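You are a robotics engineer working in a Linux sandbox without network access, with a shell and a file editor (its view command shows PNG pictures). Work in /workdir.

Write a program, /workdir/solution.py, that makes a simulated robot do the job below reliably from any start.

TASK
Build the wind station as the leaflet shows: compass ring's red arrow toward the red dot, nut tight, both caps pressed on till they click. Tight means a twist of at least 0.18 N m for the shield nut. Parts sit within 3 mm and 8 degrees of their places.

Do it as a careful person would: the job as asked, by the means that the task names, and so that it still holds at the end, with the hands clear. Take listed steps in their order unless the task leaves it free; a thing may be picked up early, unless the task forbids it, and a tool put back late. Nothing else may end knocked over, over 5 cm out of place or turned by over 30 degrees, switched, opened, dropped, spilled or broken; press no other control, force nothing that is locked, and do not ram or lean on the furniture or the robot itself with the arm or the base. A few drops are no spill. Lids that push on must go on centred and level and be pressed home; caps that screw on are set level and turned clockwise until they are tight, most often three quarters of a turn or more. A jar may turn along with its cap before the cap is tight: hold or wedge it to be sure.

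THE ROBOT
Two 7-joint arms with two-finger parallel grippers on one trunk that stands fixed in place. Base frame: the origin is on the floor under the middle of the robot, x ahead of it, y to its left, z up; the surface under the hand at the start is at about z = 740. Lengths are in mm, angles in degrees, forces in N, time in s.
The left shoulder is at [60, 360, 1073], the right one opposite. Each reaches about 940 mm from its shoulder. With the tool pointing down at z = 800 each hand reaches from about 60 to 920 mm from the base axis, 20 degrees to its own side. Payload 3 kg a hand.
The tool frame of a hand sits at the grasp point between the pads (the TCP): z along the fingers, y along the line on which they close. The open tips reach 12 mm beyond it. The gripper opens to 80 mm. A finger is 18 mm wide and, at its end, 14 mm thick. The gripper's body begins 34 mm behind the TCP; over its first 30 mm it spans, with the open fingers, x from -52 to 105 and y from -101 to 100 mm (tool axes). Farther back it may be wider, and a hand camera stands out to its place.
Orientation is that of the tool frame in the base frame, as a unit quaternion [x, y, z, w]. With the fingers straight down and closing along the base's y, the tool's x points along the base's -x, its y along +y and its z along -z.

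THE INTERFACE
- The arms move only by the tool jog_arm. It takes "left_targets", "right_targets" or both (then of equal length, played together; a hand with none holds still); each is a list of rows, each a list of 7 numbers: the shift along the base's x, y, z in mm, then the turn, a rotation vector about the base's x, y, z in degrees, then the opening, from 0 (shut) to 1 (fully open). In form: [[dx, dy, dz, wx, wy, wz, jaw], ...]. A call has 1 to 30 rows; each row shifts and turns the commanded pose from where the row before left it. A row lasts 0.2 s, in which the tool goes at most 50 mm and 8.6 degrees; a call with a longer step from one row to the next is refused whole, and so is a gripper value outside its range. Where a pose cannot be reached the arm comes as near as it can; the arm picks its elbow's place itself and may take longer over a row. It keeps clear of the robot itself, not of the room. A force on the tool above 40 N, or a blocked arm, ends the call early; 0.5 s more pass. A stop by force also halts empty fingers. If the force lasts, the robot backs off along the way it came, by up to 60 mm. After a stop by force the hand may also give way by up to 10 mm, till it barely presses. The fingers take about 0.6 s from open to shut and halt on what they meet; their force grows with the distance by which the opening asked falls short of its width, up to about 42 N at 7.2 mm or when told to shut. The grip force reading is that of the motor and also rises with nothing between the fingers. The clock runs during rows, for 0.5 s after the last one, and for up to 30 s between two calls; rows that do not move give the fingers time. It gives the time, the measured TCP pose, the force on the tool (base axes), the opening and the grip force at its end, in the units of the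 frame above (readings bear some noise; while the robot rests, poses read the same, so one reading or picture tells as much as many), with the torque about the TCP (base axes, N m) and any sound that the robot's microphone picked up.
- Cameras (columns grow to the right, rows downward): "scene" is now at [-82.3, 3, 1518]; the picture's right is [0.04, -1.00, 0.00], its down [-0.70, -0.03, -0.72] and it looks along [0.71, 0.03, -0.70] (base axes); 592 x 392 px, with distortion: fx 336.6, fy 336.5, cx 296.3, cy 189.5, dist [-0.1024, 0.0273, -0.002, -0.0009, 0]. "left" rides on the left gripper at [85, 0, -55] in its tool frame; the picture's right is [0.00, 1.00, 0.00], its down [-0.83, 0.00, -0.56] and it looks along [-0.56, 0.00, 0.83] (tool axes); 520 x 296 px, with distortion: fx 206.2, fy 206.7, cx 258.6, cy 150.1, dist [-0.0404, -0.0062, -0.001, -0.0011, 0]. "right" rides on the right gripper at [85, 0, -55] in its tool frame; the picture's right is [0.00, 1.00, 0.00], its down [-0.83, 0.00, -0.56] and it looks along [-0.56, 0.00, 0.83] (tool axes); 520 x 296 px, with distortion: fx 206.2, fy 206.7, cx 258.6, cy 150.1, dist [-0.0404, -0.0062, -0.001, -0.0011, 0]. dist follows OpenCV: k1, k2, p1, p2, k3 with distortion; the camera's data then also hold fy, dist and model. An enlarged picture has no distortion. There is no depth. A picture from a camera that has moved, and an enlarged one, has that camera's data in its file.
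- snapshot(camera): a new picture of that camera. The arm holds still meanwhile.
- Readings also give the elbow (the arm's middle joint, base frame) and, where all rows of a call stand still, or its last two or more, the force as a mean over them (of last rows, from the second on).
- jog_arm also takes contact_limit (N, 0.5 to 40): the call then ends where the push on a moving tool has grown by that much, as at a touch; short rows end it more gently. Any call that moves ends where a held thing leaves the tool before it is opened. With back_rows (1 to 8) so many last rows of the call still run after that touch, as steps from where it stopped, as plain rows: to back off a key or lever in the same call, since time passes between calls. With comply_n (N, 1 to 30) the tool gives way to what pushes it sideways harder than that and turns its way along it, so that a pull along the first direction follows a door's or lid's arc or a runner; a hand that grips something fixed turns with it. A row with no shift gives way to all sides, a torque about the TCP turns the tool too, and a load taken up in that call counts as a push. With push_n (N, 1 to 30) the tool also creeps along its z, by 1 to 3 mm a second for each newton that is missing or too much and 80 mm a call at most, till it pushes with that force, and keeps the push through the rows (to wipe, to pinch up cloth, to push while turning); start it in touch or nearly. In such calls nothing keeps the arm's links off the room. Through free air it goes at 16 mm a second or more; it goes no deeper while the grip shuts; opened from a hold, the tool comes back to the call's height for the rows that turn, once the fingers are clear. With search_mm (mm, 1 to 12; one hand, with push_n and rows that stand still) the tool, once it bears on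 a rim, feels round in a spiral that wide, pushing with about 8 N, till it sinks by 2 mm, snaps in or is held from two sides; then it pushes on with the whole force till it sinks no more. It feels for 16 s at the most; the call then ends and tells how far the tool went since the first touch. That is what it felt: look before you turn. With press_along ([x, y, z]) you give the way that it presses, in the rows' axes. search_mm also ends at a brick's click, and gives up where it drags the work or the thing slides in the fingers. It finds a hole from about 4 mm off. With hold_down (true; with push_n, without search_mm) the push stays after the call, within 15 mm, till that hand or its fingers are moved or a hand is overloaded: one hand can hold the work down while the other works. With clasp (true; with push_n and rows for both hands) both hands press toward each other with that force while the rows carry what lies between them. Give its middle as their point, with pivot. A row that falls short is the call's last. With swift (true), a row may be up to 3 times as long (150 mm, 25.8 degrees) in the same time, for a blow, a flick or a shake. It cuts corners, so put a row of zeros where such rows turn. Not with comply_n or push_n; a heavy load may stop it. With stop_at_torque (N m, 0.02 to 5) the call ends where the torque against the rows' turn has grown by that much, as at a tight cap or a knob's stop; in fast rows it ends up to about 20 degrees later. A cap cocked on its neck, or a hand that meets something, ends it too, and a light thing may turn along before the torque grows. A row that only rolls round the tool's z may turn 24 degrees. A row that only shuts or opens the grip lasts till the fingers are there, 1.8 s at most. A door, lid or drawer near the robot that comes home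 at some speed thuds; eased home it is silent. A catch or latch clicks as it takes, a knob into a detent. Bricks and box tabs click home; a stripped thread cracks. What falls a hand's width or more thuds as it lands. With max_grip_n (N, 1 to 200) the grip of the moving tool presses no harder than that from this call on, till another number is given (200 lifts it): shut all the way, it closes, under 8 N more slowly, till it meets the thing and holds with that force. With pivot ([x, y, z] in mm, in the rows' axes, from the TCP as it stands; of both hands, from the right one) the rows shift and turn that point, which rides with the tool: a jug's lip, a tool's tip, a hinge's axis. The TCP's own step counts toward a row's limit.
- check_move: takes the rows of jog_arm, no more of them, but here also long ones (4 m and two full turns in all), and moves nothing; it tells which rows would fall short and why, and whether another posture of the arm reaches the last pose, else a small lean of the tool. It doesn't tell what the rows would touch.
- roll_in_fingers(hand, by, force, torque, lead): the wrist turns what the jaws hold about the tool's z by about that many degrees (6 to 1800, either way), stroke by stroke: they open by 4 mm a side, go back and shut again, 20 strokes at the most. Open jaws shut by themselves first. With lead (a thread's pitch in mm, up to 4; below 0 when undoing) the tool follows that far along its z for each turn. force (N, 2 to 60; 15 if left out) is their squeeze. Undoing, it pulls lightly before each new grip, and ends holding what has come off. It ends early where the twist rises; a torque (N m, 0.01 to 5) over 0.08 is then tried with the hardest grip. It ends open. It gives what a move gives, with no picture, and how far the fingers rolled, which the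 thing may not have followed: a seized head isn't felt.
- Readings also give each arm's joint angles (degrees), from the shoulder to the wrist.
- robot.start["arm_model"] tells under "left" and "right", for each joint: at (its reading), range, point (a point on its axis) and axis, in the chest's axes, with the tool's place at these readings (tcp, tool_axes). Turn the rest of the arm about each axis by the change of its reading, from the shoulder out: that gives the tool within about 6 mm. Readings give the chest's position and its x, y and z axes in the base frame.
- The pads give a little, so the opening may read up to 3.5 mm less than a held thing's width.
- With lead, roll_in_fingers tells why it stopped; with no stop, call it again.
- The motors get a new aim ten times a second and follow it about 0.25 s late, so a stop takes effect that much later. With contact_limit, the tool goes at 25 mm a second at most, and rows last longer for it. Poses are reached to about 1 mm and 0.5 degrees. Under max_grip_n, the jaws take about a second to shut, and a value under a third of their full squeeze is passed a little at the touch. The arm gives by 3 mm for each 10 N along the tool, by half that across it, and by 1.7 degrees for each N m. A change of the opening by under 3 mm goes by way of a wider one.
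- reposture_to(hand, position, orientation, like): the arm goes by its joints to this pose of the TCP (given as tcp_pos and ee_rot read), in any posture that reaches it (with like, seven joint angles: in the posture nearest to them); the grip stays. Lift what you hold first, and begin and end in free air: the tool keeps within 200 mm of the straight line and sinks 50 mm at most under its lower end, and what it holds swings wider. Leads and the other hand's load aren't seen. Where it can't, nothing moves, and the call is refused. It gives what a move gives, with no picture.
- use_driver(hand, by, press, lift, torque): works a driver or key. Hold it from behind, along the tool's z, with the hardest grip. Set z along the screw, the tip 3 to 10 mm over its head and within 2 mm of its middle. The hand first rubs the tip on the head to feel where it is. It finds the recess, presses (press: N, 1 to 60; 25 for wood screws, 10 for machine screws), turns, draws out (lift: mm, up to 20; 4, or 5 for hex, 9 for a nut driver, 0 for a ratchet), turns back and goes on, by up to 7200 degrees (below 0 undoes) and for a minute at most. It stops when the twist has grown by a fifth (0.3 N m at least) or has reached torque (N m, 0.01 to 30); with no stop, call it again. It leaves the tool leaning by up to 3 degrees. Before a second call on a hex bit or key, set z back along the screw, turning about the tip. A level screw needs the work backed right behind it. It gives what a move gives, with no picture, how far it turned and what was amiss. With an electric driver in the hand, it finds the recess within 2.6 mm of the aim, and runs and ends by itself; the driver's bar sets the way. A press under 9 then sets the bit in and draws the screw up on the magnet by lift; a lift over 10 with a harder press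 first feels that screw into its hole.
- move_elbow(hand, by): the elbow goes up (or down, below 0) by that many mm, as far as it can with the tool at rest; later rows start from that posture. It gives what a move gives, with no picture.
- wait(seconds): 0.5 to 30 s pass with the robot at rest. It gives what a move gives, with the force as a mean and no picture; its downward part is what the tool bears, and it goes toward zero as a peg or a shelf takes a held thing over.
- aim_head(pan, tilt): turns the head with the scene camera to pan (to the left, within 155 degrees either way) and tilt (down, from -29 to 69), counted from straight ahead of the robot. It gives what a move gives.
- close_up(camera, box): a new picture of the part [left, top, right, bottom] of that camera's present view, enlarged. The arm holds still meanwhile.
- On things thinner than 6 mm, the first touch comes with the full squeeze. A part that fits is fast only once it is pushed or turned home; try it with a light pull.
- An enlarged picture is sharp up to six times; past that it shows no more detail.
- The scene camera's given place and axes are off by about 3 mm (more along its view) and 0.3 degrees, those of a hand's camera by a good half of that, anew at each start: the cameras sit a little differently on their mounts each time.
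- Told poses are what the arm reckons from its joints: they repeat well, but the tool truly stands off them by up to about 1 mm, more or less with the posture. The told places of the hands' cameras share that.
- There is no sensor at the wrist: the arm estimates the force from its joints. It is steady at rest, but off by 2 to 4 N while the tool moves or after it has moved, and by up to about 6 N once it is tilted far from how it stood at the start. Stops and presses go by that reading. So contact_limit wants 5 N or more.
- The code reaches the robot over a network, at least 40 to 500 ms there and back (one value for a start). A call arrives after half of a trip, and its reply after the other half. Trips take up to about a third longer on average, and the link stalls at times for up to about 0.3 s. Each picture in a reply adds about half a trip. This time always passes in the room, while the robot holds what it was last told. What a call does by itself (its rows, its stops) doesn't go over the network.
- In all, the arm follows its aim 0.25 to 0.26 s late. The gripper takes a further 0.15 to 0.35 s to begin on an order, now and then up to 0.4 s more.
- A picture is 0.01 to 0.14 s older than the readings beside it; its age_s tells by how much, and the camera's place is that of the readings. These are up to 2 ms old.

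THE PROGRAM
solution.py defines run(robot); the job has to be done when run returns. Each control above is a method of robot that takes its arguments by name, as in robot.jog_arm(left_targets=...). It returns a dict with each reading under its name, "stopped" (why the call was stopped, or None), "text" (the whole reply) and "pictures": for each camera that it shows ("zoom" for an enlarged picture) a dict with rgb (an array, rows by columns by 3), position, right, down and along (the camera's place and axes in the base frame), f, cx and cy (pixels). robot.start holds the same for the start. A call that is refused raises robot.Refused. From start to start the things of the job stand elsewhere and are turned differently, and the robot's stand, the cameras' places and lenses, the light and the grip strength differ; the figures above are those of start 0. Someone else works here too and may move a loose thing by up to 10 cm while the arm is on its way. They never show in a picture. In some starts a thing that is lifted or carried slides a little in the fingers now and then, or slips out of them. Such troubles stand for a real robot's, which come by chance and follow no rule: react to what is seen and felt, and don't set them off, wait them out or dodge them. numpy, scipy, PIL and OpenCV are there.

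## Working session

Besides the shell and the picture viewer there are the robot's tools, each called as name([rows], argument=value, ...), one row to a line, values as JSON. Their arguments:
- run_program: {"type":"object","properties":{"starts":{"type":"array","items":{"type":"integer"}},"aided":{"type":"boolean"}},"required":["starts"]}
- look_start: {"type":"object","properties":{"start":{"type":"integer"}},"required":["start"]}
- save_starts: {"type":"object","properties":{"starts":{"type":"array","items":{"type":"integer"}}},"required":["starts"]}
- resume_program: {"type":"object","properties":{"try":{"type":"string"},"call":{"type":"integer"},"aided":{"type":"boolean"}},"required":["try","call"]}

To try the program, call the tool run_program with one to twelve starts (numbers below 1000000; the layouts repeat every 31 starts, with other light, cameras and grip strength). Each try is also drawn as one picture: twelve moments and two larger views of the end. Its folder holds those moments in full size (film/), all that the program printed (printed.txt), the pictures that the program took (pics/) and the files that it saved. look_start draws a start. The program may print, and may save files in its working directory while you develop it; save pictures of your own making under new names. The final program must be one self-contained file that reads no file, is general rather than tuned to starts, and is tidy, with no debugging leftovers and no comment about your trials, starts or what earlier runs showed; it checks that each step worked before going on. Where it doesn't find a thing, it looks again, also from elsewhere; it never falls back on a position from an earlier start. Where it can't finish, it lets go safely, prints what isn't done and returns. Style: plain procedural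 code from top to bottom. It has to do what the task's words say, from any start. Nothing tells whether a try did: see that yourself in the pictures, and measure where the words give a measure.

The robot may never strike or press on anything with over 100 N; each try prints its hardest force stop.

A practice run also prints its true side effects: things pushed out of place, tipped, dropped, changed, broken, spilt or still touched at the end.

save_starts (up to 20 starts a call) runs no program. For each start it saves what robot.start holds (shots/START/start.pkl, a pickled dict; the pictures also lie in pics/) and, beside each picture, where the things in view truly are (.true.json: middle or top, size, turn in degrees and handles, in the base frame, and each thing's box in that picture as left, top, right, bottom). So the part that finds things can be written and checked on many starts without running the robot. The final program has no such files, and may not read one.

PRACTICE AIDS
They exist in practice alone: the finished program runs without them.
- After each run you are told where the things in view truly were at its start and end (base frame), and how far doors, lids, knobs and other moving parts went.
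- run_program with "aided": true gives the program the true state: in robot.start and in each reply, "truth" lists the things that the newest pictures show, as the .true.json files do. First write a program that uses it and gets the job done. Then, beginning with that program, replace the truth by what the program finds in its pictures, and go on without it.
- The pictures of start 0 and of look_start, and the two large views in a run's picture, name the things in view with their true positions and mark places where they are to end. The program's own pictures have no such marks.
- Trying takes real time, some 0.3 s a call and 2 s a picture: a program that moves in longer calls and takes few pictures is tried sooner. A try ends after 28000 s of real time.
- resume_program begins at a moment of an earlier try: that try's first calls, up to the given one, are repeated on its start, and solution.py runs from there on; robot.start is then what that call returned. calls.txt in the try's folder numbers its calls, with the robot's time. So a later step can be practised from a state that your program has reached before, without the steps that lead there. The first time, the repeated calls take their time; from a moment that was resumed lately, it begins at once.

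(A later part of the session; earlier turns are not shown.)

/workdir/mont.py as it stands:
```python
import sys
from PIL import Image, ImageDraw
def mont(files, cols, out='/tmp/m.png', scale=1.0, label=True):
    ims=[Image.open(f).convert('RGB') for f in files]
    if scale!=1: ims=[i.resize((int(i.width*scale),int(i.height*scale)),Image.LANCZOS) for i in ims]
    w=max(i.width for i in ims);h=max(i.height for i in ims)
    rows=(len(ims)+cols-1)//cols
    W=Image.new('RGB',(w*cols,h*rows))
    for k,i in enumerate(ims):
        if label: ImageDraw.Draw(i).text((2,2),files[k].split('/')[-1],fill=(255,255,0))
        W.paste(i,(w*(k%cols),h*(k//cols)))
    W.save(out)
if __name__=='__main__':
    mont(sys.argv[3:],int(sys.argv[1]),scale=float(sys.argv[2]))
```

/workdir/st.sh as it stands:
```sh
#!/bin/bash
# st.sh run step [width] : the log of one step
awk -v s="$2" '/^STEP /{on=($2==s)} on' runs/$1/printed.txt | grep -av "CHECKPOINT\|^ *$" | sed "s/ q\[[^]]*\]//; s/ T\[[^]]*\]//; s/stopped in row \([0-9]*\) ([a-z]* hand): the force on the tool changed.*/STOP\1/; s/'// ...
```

```bash
cd /workdir; ./st.sh 033_start159 16 200 | grep -v "^STOCK" | grep -v "\] w[0-9.]* g0 *$" | sed -n '160,260p' | grep -v "^FIT.*0\.00 \[\|went since" | cut -c1-150 | tail -50; cd runs/033_start159; python3 ../../mont.py 3 1 f117.jpg f119.jpg f120.jpg f121.jpg f122.jpg f123.jpg f141.jpg f143.jpg f144.jpg
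```

```text
LAID [660. 160. 748.]
FIT 154 rotor hub 0.80 [829.13 97.93 813.26 | y166.3 p0.0 r0.0] d=[-0.3,-0.2,0.0,0.0,0.0,0.1] none
FIT 155 vane hub 0.74 [829.60 -170.53 813.26 | y14.9 p0.0 r0.0] d=[-0.1,-0.0,0.0,0.0,0.0,0.1] none
SPOTS cap [[656.0,162.0],[802.0,-174.0],[1028.0,-166.0]]
LOCATE cap [656.0,162.0,754.0] ([660.87 160.04 755.81 | y37.6 p-0.7 r177.7],178)
LIFT cap left w 21.0 [] lean 2 [660.76 160.11 758.81 | y127.6 p2.3 r179.3]
FIT 162 cap 0.74 [660.27 159.61 755.51 | y37.6 p-0.6 r177.9] d=[-0.6,-0.4,-0.3,0.0,0.2,0.0] none
PLAN left cap [660.18 159.68 758.81 | y127.6 p2.1 r179.4] w 21.0 grip [0.00 0.01 -3.30 | y-90.0 p0.0 r0.0]
1289.5 l [660.3,160.4,759.0] F[-0.8,0.8,-0.6] w29.5 g0 {cl9} 
1290.7 l [660.3,160.4,759.0] F[-0.7,1.0,-0.4] w20.0 g43  
1293.8 l [659.1,161.2,813.5] F[-1.3,-0.7,-0.6] w20.0 g43 {cl12} 
FIT 163 cap 0.77 [-1.49 -0.00 3.51 | y95.3 p-0.6 r1.6] d=[-1.0,0.2,-0.0,0.5,1.4,5.2] none
1295.7 l wai [659.1,161.1,813.4] F[-0.9,-1.1,-0.6] w20.0 g43 {seconds: 0.5} 
HANDOVER cap left [-1.49 -0.34 3.47 | y95.3 p-0.6 r1.5]
1297.5 l [658.5,161.2,1000.2] F[-1.1,-0.7,-0.5] w20.0 g43  
1300.9 l [681.6,10.6,1002.7] F[-1.1,0.5,0.2] w20.0 g43  
FIT 164 cap 0.91 [-10.18 -0.37 81.62 | y-10.9 p-35.3 r-169.1] d=[-0.7,0.5,1.7,0.2,-6.6,7.4] none
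PLAN right cap [677.86 -6.37 997.06 | y-165.8 p54.7 r104.3] w 21 grip [0.35 -0.09 16.87 | y-15.0 p-30.0 r180.0]
1310.1 r [678.3,-6.3,997.0] F[-0.5,-0.3,-0.3] w35.4 g0 {cl9} 
1311.3 r [678.7,-7.0,996.3] F[3.3,0.8,-0.5] w20.2 g43  
1322.2 l rep [480.7,500.2,980.3] F[-0.6,-0.6,-0.2] w29.7 g0 {hand: left,position: [480.0,500.0,980.0],like: [0,10,0,125,0,50,-120],orientation: [0.819
1326.2 r [620.0,-300.2,999.8] F[-0.9,-0.1,-0.8] w20.0 g43  
FIT 165 cap 0.91 [-8.32 0.37 14.65 | y-16.8 p-24.5 r-174.8] d=[1.2,-0.6,-0.1,-1.4,5.2,-1.3] none
1331.1 r [660.5,160.5,787.1] F[-0.9,-0.9,0.1] w20.0 g43  
1333.5 r [661.0,160.3,757.5] F[-1.1,-0.4,-0.6] w20.0 g43 {cl6} 
LAID [660. 160. 748.]
LOCATE cap [660.0,160.0,748.0] ([662.08 158.49 740.68 | y31.0 p-1.5 r-3.4],4)
FIT 169 cap 0.53 [661.90 158.86 740.61 | y31.0 p-1.5 r-3.4] d=[-0.2,0.4,-0.1,0.0,0.0,0.0] none
PLAN left cap [664.34 158.25 757.18 | y-14.0 p-18.0 r180.0] w 21 grip [2.22 -2.74 16.38 | y-45.3 p-14.5 r-178.7]
1360.1 l [663.5,157.9,757.1] F[-0.9,1.0,-0.4] w35.2 g0 {cl9} 
1362.3 l [664.5,158.9,757.2] F[-1.1,1.1,-1.5] w20.0 g43  
1363.9 l [664.1,158.8,782.7] F[-0.6,0.4,-1.0] w19.8 g42  
1365.9 l [785.1,110.4,880.9] F[-0.7,0.1,-1.4] w19.8 g43  
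FIT 170 other 0.77 [827.61 -37.83 740.26 | y-90.4 p0.0 r0.0] d=[-0.1,-0.4,0.0,0.0,0.0,0.0] none
FIT 171 other 0.72 [827.78 -37.39 740.26 | y-90.4 p0.0 r0.0] d=[0.2,0.4,0.0,0.0,0.0,0.0] none
1368.7 l [831.1,97.2,877.5] F[-1.6,0.0,-1.5] w19.8 g43  
FIT 172 cap 0.70 [-8.23 0.12 15.08 | y-46.1 p-11.8 r-169.9] d=[-0.7,-0.5,0.1,-0.0,-0.7,-0.0] none
FIT 173 cap 0.88 [-8.90 0.08 15.33 | y-46.3 p-13.0 r-167.2] d=[-1.3,-0.6,0.3,0.9,-3.4,0.3] none
1370.2 l [831.3,96.4,878.8] F[-2.4,-0.3,-1.2] w19.8 g43  
FIT 174 cap 0.89 [-8.96 0.05 15.35 | y-46.2 p-13.0 r-167.2] d=[-0.1,-0.0,0.0,0.0,-0.1,0.1] none
FIT 175 cap 0.89 [-8.97 0.03 15.36 | y-46.3 p-12.9 r-167.0] d=[-0.1,-0.0,0.0,0.2,-0.1,0.1] none
GOAL [832.29 96.60 858.64 | y-15.2 p-18.2 r-179.7]
1372.0 l [831.8,96.6,868.1] F[-1.1,-0.5,-2.6] w19.8 g42 {cl9} 
1373.0 l [831.7,96.7,868.1] F[-2.1,-0.1,-1.2] w19.8 g44  
1374.0 l [832.5,96.8,867.9] F[0.3,1.6,-1.5] w19.8 g43  
1376.0 l [832.2,96.6,858.3] F[-1.4,-0.4,-1.1] w19.8 g43 {cl8} 
PART [-0.1,-0.0,-0.3,-0.0,0.1,-0.1]
1377.6 l [831.9,97.0,855.6] F[-9.9,3.1,12.7] w19.8 g44 {push_n: 13,press_along: [0,0,-1]} 
>> heard: snap
1382.3 l wai [832.4,96.5,893.4] F[-0.4,-0.9,0.0] w80.1 g0 {seconds: 0.5} 
```

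View /tmp/m.png

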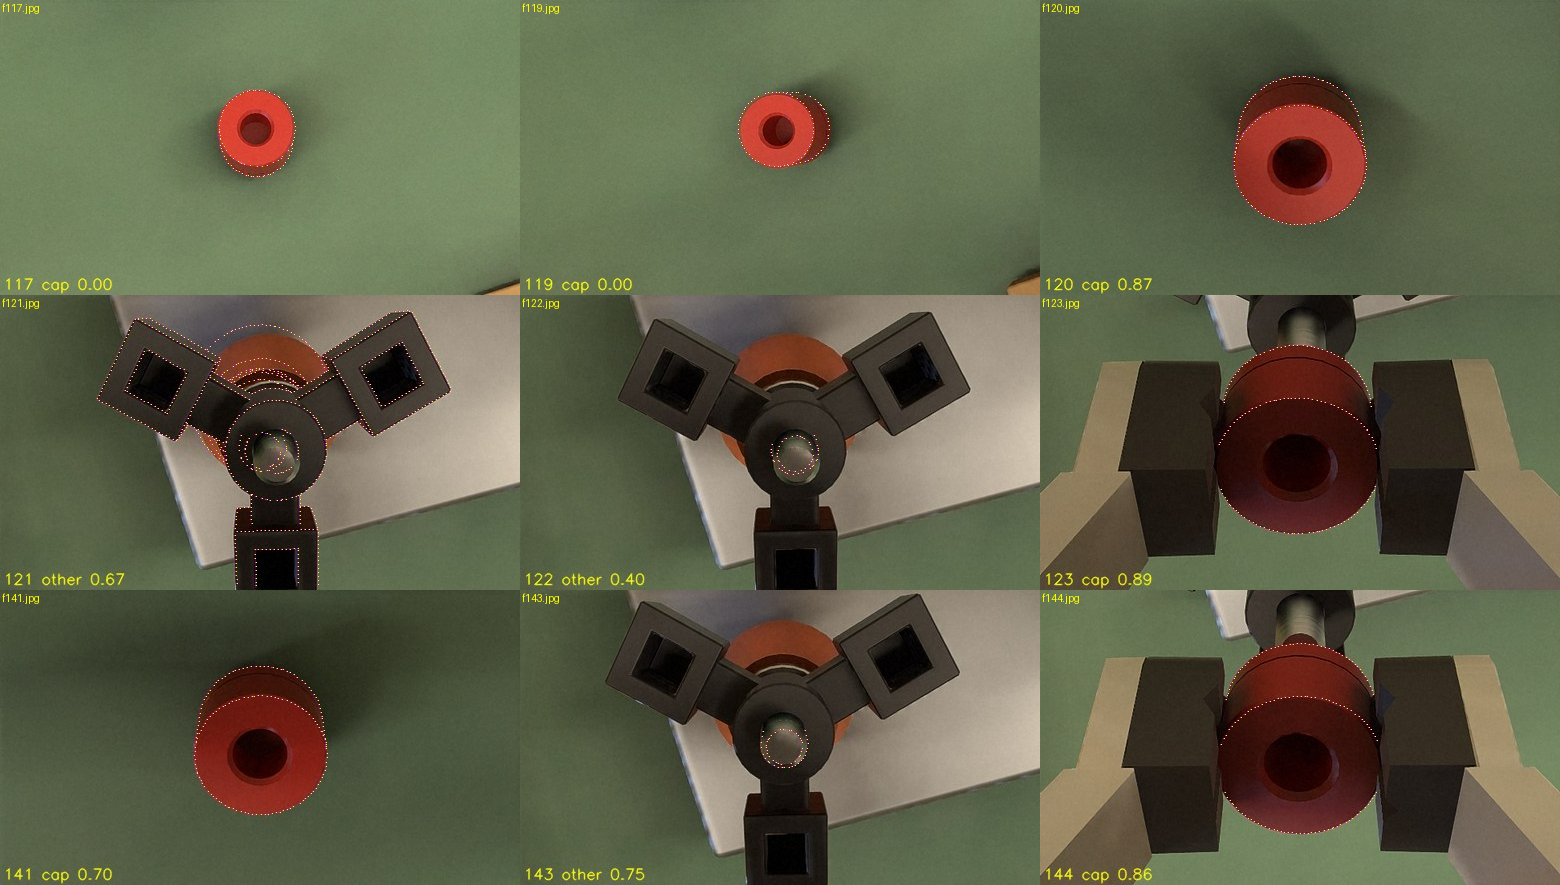

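```bash
cd /workdir; for s in 155 156 157 158 159 160 161 162 163; do echo -n "$s: "; grep "FIT [0-9]* beam" runs/033_start$s/printed.txt | awk '{printf "%s:%s(%s %s %s %s) ", $2,$4,$5,$6,$7,$9}' | tr -d '['; echo; done; cd runs/033_start159; python3 ../../mont.py 2 1 f107.jpg f108.jpg f110.jpg f111.jpg
```

```text
155: 3:0.84(829.66 -30.03 740.00 y-90.0) 4:0.88(829.88 -30.03 739.08 y-90.0) 5:0.88(829.88 -30.03 739.08 y-90.0) 50:0.84(828.54 -33.76 739.08 y-90.1) 51:0.85(828.69 -33.60 739.05 y-90.1) 52:0.85(828.69 -33.60 739.05 y-90.1) 
156: 3:0.80(829.41 -29.99 740.00 y-90.0) 4:0.83(829.42 -30.01 739.93 y-90.0) 5:0.83(829.42 -30.01 739.93 y-90.0) 48:0.79(827.43 -33.80 739.93 y-90.1) 49:0.82(827.34 -33.77 740.07 y-90.1) 50:0.82(827.34 -33.77 740.07 y-90.1) 
157: 3:0.85(830.12 -29.62 740.00 y-90.0) 4:0.86(830.12 -29.53 739.74 y-89.9) 5:0.86(830.12 -29.53 739.74 y-89.9) 48:0.81(826.11 -35.69 739.74 y-90.1) 49:0.84(826.20 -35.57 739.77 y-90.1) 50:0.84(826.20 -35.57 739.77 y-90.1) 52:0.81(826.16 -35.77 739.77 y-90.1) 53:0.83(826.26 -35.69 739.95 y-90.1) 54:0.83(826.26 -35.69 739.95 y-90.1) 
158: 3:0.61(829.11 -30.29 740.00 y-89.8) 4:0.58(829.27 -30.22 740.27 y-89.8) 5:0.58(829.27 -30.22 740.27 y-89.8) 48:0.63(828.82 -32.89 740.27 y-90.0) 49:0.58(829.34 -32.80 740.41 y-90.1) 50:0.58(829.34 -32.80 740.41 y-90.1) 
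159: 3:0.88(829.76 -28.62 740.00 y-90.0) 4:0.83(829.54 -28.54 739.34 y-89.9) 5:0.83(829.54 -28.54 739.34 y-89.9) 16:0.86(829.86 -29.28 739.34 y-90.1) 17:0.83(829.84 -29.16 739.03 y-90.0) 18:0.83(829.84 -29.16 739.03 y-90.0) 64:0.82(830.61 -35.88 739.03 y-90.3) 65:0.86(830.62 -35.85 739.04 y-90.3) 66:0.86(830.62 -35.85 739.04 y-90.3) 109:0.54(831.49 -35.46 739.04 y-90.5) 110:0.42(830.96 -35.29 740.26 y-90.4) 111:0.42(830.96 -35.29 740.26 y-90.4) 
160: 3:0.81(829.32 -29.89 740.00 y-90.0) 4:0.85(829.60 -29.88 739.07 y-90.0) 5:0.85(829.60 -29.88 739.07 y-90.0) 48:0.81(829.49 -31.47 739.07 y-90.0) 49:0.82(829.75 -31.46 739.11 y-90.1) 50:0.82(829.75 -31.46 739.11 y-90.1) 
161: 3:0.80(829.26 -30.30 740.00 y-90.0) 4:0.85(829.50 -30.38 738.91 y-90.1) 5:0.85(829.50 -30.38 738.91 y-90.1) 16:0.83(829.50 -30.31 738.91 y-90.0) 17:0.86(829.37 -30.37 739.06 y-90.0) 18:0.86(829.37 -30.37 739.06 y-90.0) 55:0.82(828.71 -33.24 739.06 y-90.2) 56:0.84(828.79 -33.25 738.87 y-90.3) 57:0.84(828.79 -33.25 738.87 y-90.3) 
162: 3:0.78(829.81 -29.93 740.00 y-89.9) 4:0.80(829.85 -30.20 739.56 y-90.1) 5:0.80(829.85 -30.20 739.56 y-90.1) 52:0.77(829.43 -33.77 739.56 y-90.2) 53:0.64(829.88 -33.68 739.77 y-90.3) 54:0.64(829.88 -33.68 739.77 y-90.3) 
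163: 3:0.70(828.56 -30.15 740.00 y-89.9) 4:0.71(828.92 -30.18 739.72 y-89.9) 5:0.71(828.92 -30.18 739.72 y-89.9) 52:0.69(827.62 -32.43 739.72 y-89.8) 53:0.64(828.30 -32.37 739.65 y-90.0) 54:0.64(828.30 -32.37 739.65 y-90.0) 
```

View /tmp/m.png

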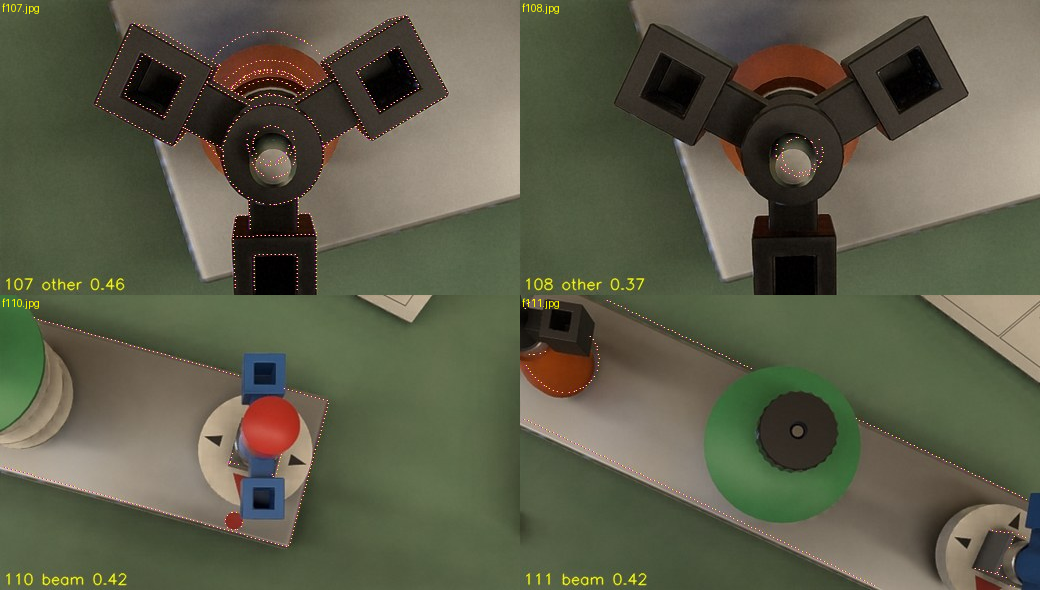

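```bash
cd /workdir && wc -l src/*.py && cat src/f_handle.py
```

```text
   177 src/a_geom.py
   105 src/b_models.py
   178 src/c_fit.py
   205 src/d_robot.py
   170 src/e_survey.py
   335 src/f_handle.py
   202 src/g_build.py
   407 src/h_stray.py
   144 src/i_run.py
   214 src/y_debug.py
  2137 total
# ---------------------------------------------------------------- what is where

def without(things, *but):
    return [thing for thing in things if not any(thing is other for other in but)]


def of_kind(things, *kinds):
    return [thing for thing in things if thing["kind"] in kinds]


def station(job):
    return [job["beam"]] + job["mounted"]


def as_bodies(things, change=np.eye(4)):
    return [(MODELS[thing["kind"]], change @ thing["pose"]) for thing in things]


def obstacles(job, *but):
    return as_bodies(without(station(job) + job["things"], *but))


def hand_bodies(pose, gap):
    return [(HAND, pose), (finger_shape(round(gap)), pose)]


def opening_for(width):
    return min(width + 14, FULL_GAP)


def load_bodies(job, pose):
    return [(MODELS[job["load"]["kind"]], pose @ job["load"]["held"])] if job["load"] else []


def displace(things, change):
    for thing in things:
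        thing["pose"] = change @ thing["pose"]


def travel(job, hand, goal, gap=None):
    """Takes the hand to the goal on the lowest way that keeps it and its load clear of all known things."""
    park(job, OTHER[hand])
    bodies, opening = obstacles(job), gap or job["now"][hand + "_width"]
    for again in (False, True):
        if again or elbow_strayed(job, hand, 125):
            park(job, hand)
        for level in range(55 if job["load"] else 95, 216, 20):
            first, last = at_level(job["aim"][hand], TABLE + level), at_level(goal, TABLE + level)
            if all(clearance(hand_bodies(pose, opening) + load_bodies(job, pose), bodies) > 8
                   for pose in way_to(job, hand, first, last, 15)):
                break
        move(job, hand, first, last, goal, gap=gap)
        if length(step_between(job["aim"][hand], goal)) < 12:
            return
    raise Mishap(f"the {hand} arm falls short of where it should go")


def screens_near(job, spot, *but):
    """The known things that may hide something at the spot; a little lower, so as not to hide what lies on them."""
    return [(model, raised(pose, -1.2)) for model, pose in obstacles(job, *but)
            if length(pose[:3, 3] - spot) < model["radius"] + 110]


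def look_at(job, hand, thing, span, spread, turns=(0,), heights=(0,)):
    """Fits a thing anew to a close-up from the hand. Gives its pose and the share of its edges that were found."""
    model = MODELS[thing["kind"]]
    points = carried(thing["pose"], model["corners"])
    view = close_up(job, hand, points, span + 2)
    view["screens"] += load_bodies(job, view["tool"]) + screens_near(job, points.mean(0), thing)
    poses = [nudged(thing["pose"], [0, 0, height, 0, 0, angle]) for angle in turns for height in heights]
    return search(model, poses, view, span, spread, tries=5)


def follow(job, hand, things, *arguments):
    """Looks at the first of the things, and moves all of them as it has moved. Gives that change."""
    pose, support = look_at(job, hand, things[0], *arguments)
    if support < 0.33:
        raise Mishap(f"the {things[0]['kind']} is not where it was")
    change = pose @ inverse(things[0]["pose"])
    displace(things, change)
    return change


def measure_beam(job):
    """Fits the beam to two views of the right hand's camera. Gives the shift that this made."""
    beam, views = job["beam"]["pose"], []
    for post in (POST_X, 0):
        spot = carried(beam, [post, -75, 165])
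        travel(job, "right", leaning(spot, outward(job, "right", spot), 35), FULL_GAP)
        views.append(close_up(job, "right", carried(beam, block(post - 40, post + 40, 45, 24, 70)), 12))
        views[-1]["screens"] += as_bodies(job["mounted"])
    pose, _ = search(MODELS["beam"], [beam], views[0], 18, (9, 9, 0, 0, 0, 1))
    pose, support = refine(MODELS["beam"], pose, views, (3, 3, 1, 0, 0, 1), 2.0)
    if support < 0.33:
        raise Mishap("the hand's camera does not find the base")
    displace(station(job), pose @ inverse(beam))
    return shift(*(pose - beam)[:2, 3])


# ---------------------------------------------------------------- picking and placing

PINCH = np.array([-5.5, 0.0, 8.8])
ANY = range(0, 360, 15)
# The grips of each kind in order of choice: the point of it (x, z) that the fingertips pinch, its width there,
# the hand's leans in order of choice, and the turns about its axis at which it can be gripped.
BY_HEAD = [((-3, 5.8), 12.8, (21, 15, 27, 10, 32), [0])]
GRIPS = {
    "shield plate": [((0, 15.5), 19, (34, 40), ANY)], "shield roof": [((0, 15.5), 19, (28, 22, 36), ANY)],
    "shield nut": [((0, 9.5), 29.5, (30, 22, 38), ANY)],
    "compass ring": [((0, 5.8), 58, (35, 31), turns) for turns in ([210], [90, 150, 270], ANY)],
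    "bearing": [((0, 4.8), 22, (22, 14, 28), ANY)], "cap": [((0, 6.5), 21, (18, 24, 12), ANY)],
    "rotor hub": [((-SOCKET_X - 3.5, 6.5), 16.7, (15, 8, 22), [60, 180, 300]),
                  ((-SOCKET_X - 3.5, 11), 16.7, (15, 8, 2, 22, 30), [60, 180, 300]), ((0, 21.6), 18.7, (20, 14), ANY)],
    "vane hub": [((0, 15), 18.7, (20, 14, 28), [0, 180]), ((0, 21.6), 18.7, (20, 14), ANY)],
    "scoop": BY_HEAD, "pointer": BY_HEAD, "tail": BY_HEAD,
}


def grip_pose(point, angle, lean):
    """The tool in the frame of a part that it holds."""
    return turn(z=angle) @ leaning([point[0], 0, point[1]], 0, lean) @ shift(*-PINCH)


def seat_turns(kind):
    """The turns about its axis at which a kind may sit in its place."""
    return [0] if LOOKS[kind][1] == 360 else ANY


def around(job, part):
    """What is in the way of a hand at the part. Its own holder counts as lower: the fingers are meant to come near."""
    return [(model, raised(pose, -7 * (model is MODELS.get(HOLDER.get(part["kind"])))))
            for model, pose in obstacles(job, part)]


def merit(job, hand, pose, gap, bodies):
    """How good a tool pose is to come down on, up to 8; below zero where it is out of reach or touches something."""
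    margin = min(ease(job, hand, pose), ease(job, hand, raised(pose, 60)), 8)
    for height in (0, 15, 30):
        if margin > 0:
            margin = clearance(hand_bodies(raised(pose, height), gap), bodies, margin)
    return margin * (1 - abs(attitude(job, hand, pose)[2] - 5) / 1000)


def grip_plans(job, hand, part, seat):
    """For each grip and lean, the best turns at which to take the part and to put it on its seat."""
    bodies, standing = around(job, part), upright(part["pose"])
    for point, width, leans, turns in GRIPS[part["kind"]]:
        pairs = [(angle, (angle + step) % 360) for angle in turns for step in seat_turns(part["kind"])]
        for lean in leans:
            picks = {angle: merit(job, hand, standing @ grip_pose(point, angle, lean), opening_for(width), bodies)
                     for angle in turns}
            places = {end: 3 * merit(job, hand, raised(seat, 4) @ grip_pose(point, end, lean), width + 8, bodies)
                      for end in {end for _, end in pairs}}
            angle, end = max(pairs, key=lambda pair: sorted([picks[pair[0]], places[pair[1]]]))
            yield {"merit": min(picks[angle], places[end]), "hand": hand, "part": part, "width": width,
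                   "grip": grip_pose(point, angle, lean), "seat": seat @ turn(z=end - angle), "at seat": places[end]}


def choose_grip(job, hands, parts, seat):
    """The first plan that leaves ample room, or else the best one."""
    best = {"merit": -np.inf}
    for plan in (plan for hand in hands for part in parts for plan in grip_plans(job, hand, part, seat)):
        best = max(best, plan, key=lambda entry: entry["merit"])
        if best["merit"] > 5:
            break
    return best


def holds(job, load):
    return 0.93 * load["width"] - 3.5 < job["now"][load["hand"] + "_width"] < load["width"] + 2


def grasp(job, hand, part, goal, width, gap):
    """Brings the open fingers to the goal, shuts them on the part and makes it the load."""
    if not feel(job, hand, goal, gap=gap, stride=5, contact_limit=9):
        settle(job, hand, goal, 0.9)
    if length((tool_pose(job, hand) - goal)[:3, 3]) > 3:
        raise Mishap(f"the fingers do not get round the {part['kind']}")
    set_gap(job, hand, 0)
    load = dict(part, hand=hand, width=width, held=inverse(tool_pose(job, hand)) @ part["pose"])
    if not holds(job, load):
        raise Mishap(f"the fingers missed the {part['kind']}")
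    job["load"], job["lifted"], job["things"] = load, part["kind"], without(job["things"], part)


def pick(job, hand, parts, seat):
    """Takes one of the parts, by choice with this hand. Gives the seat, turned to suit the grip."""
    swing = 8 if parts[0]["kind"] in HUB else LOOKS[parts[0]["kind"]][1] // 2
    for _ in range(3):
        plan = choose_grip(job, [hand, OTHER[hand]], parts, seat)
        hand, part = plan["hand"], plan["part"]
        if plan["merit"] < 0.5:
            raise Mishap(f"no {part['kind']} lies where a hand can grip it")
        part["doubted"] = True
        travel(job, hand, raised(upright(part["pose"]) @ plan["grip"], 50), FULL_GAP)
        change = follow(job, hand, [part], 10, (5, 5, 0.3, 0, 0, 5 * (swing > 0)), range(-swing, swing + 1, 4))
        if abs(yaw_of(change)) < 10:
            break
    grasp(job, hand, part, upright(part["pose"]) @ plan["grip"], plan["width"], opening_for(plan["width"]))
    move(job, hand, raised(job["aim"][hand], 26), stride=7)
    return plan["seat"]


def check_load(job):
    """Finds from a close-up how the part sits between the fingers. Tells whether it has slid."""
    load = job["load"]
    model, hand, held = MODELS[load["kind"]], load["hand"], load["held"]
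    view = in_tool_frame(close_up(job, hand, carried(tool_pose(job, hand) @ held, model["corners"]), 7))
    still, support = search(model, [held], view, 0.8, (0.6, 0.6, 0.4, 0.2, 0.7, 0.5))
    rolls = load["kind"] in ("compass ring", "rotor hub", "vane hub")
    poses = [nudged(held, [0, 0, 0, 0, tip, 0]) @ turn(z=roll)
             for tip in range(-36, 37, 6) for roll in range(-18 * rolls, 18 * rolls + 1, 6)]
    slid, better = search(model, poses, view, 10, (3, 0.6, 3, 1, 6, 1), (0, 2), 8)
    if not holds(job, load) or max(support, better) < 0.4:
        raise Mishap(f"the {load['kind']} does not sit in the fingers as it should")
    load["held"] = slid if better > support + 0.1 else still
    return better > support + 0.1


def best_seat(job, seat):
    """The seat turned to suit the way the load is held."""
    load, bodies = job["load"], obstacles(job)
    seats = [seat @ turn(z=angle) for angle in seat_turns(load["kind"])]
    merits = [merit(job, load["hand"], raised(option, 4) @ inverse(load["held"]), load["width"] + 8, bodies)
              for option in seats]
    if max(merits) < 0:
        raise Mishap(f"the {load['kind']} has slid too far in the fingers")
    return seats[np.argmax(merits)]


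def find_pin(job, hand, seat):
    """Moves the station to where a close-up shows the pin of the seat. Gives that change."""
    beam = job["beam"]["pose"]
    x = POST_X * round(carried(inverse(beam), seat[:3, 3])[0] / POST_X)
    view = close_up(job, hand, carried(beam, block(x - 12, x + 12, 12, 70, 108)), 10)
    view["screens"] += load_bodies(job, view["tool"])
    post = assembly([(shape(post_solids(x)), beam)] + as_bodies(job["mounted"]))
    pose, rough = search(post, [beam], view, 8, (5, 5, 0, 0, 0, 0))
    view["screens"] += as_bodies(job["mounted"], raised(pose, -1.2) @ inverse(beam))
    pose, fine = search(shape(post_solids(x)[-1:]), [pose], view, 2, (1, 1, 0, 0, 0, 0))
    if min(rough, fine) < 0.33:
        raise Mishap("the base is not where it was")
    displace(station(job), pose @ inverse(beam))
    return pose @ inverse(beam)


def line_up(job, seat, top, hub):
    """Carries the load to beside the top of its pin or socket. Gives the seat as the camera sees it from there."""
    hand = job["load"]["hand"]
    over = raised(seat @ inverse(job["load"]["held"]), top + 16)
    travel(job, hand, shift(*carried(turn(z=yaw_of(over)), [-20, -32, 12] if hub else [-48, 0, 0])) @ over)
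    if hub:
        return follow(job, hand, on_hub(job, hub), 3, (1, 1, 0, 0, 0, 5), range(-15, 16, 3)) @ seat
    return find_pin(job, hand, seat) @ seat


def hover(job, seat, top):
    """Holds the load upright over its pin or socket, however it sits in the fingers. Gives the seat, turned to suit."""
    for _ in range(3):
        move(job, job["load"]["hand"], raised(seat @ inverse(job["load"]["held"]), top + 13), stride=20)
        if not check_load(job):
            break
        seat = best_seat(job, seat)
    return seat


def lower(job, seat, entry):
    """Lets the load down onto its pin or into its socket, met at entry over the seat. Tells whether it got there."""
    hand, goal = job["load"]["hand"], seat @ inverse(job["load"]["held"])
    if feel(job, hand, raised(goal, entry + 2.5), stride=5, contact_limit=9):
        return False
    settle(job, hand, raised(goal, entry + 2.5), 0.45)
    for searches in range(4):
        aim, off = job["aim"][hand], (tool_pose(job, hand) - goal)[:3, 3]
        if off[2] < 1.5 or length(off[:2]) > 6:
            break
        slow = np.clip(off[2] - entry + 4, 0, off[2])
        depths = np.r_[np.arange(1.5, slow, 1.5), np.linspace(slow, off[2], int((off[2] - slow) / 4) + 2), off[2]]
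        stopped = play(job, hand, [raised(aim, -depth) for depth in depths], contact_limit=8)["stopped"]
        if stopped and searches < 2 and tool_pose(job, hand)[2, 3] > goal[2, 3] + 3:
            press(job, hand, 6, search_mm=3.5)
    off = (tool_pose(job, hand) - goal)[:3, 3]
    return off[2] < 3 and length(off[:2]) < 6


def release(job):
    hand, width = job["load"]["hand"], job["load"]["width"]
    job["load"] = None
    move(job, hand, raised(job["aim"][hand], 22), gap=width + 9, stride=8)
    move(job, hand, raised(job["aim"][hand], 25), gap=FULL_GAP)


def lay_down(job, side):
    """Sets the load down as near to upright as the grip allows, by choice on that side of the table. Gives the spot."""
    load, bodies, options = job["load"], obstacles(job), []
    hand, held, model = load["hand"], load["held"], MODELS[load["kind"]]
    can_stand = load["kind"] not in HUB and tilt_of(held) > 70
    lean, roll = (min(180 - tilt_of(held), 48), -bearing_of(held[:3, 2])) if can_stand else (10, 0)
    spots = lattice(40, np.array([60, 0, 0]), np.array([0, 480, 0])) + [TABLE_FRONT + 140, 0, TABLE]
    for spot, aside in itertools.product(spots, (20, -20, 55)):
        tool = leaning(spot, outward(job, hand, spot) + aside * SIDE[hand], lean) @ turn(z=roll)
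        moving = hand_bodies(tool, opening_for(load["width"])) + load_bodies(job, tool)
        place = shift(*spot - np.r_[carried(tool @ held, model["middle"])[:2], lowest(moving)])
        if min(ease(job, hand, place @ tool), ease(job, hand, raised(place @ tool, 50))) > 5:
            room = clearance([(body, place @ pose) for body, pose in moving], bodies, 30)
            options += [(room - length(spot - spots.mean(0) - [0, 150 * side, 0]) / 20, place @ tool)] * bool(room > 4)
    if not options:
        raise Mishap(f"there is no room to set the {load['kind']} down")
    tool = max(options, key=lambda option: option[0])[1]
    travel(job, hand, raised(tool, 30))
    feel(job, hand, raised(tool, 0.8), stride=4, contact_limit=6)
    release(job)
    return carried(tool @ held, model["middle"])


def sits_on(kind, pose, seat):
    askew = abs(wrapped(yaw_of(pose) - yaw_of(seat))) * (LOOKS[kind][1] == 360)
    return -4 < pose[2, 3] - seat[2, 3] < 2.5 and tilt_of(pose) < 6 and askew < 20


def is_seated(job, hand, part):
    """Checks by a close-up, and by another from farther back if need be, that a part sits where it should."""
    period = LOOKS[part["kind"]][1]
    for back in (0, 30):
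        move(job, hand, job["aim"][hand] @ shift(-back, 0, -back))
        pose, support = look_at(job, hand, part, 3, (1, 1, 3, 1, 1, 5 * (period > 0)),
                                range(-12, 13, 4) if period else (0,), (-2, 0, 2, 5, 9))
        if support > 0.4 and sits_on(part["kind"], pose, part["pose"]):
            return True
    return False


def take_as_mounted(job, part):
    job["mounted"].append(part)
    job.update(lifted=None, offered=None, spent=[])
```

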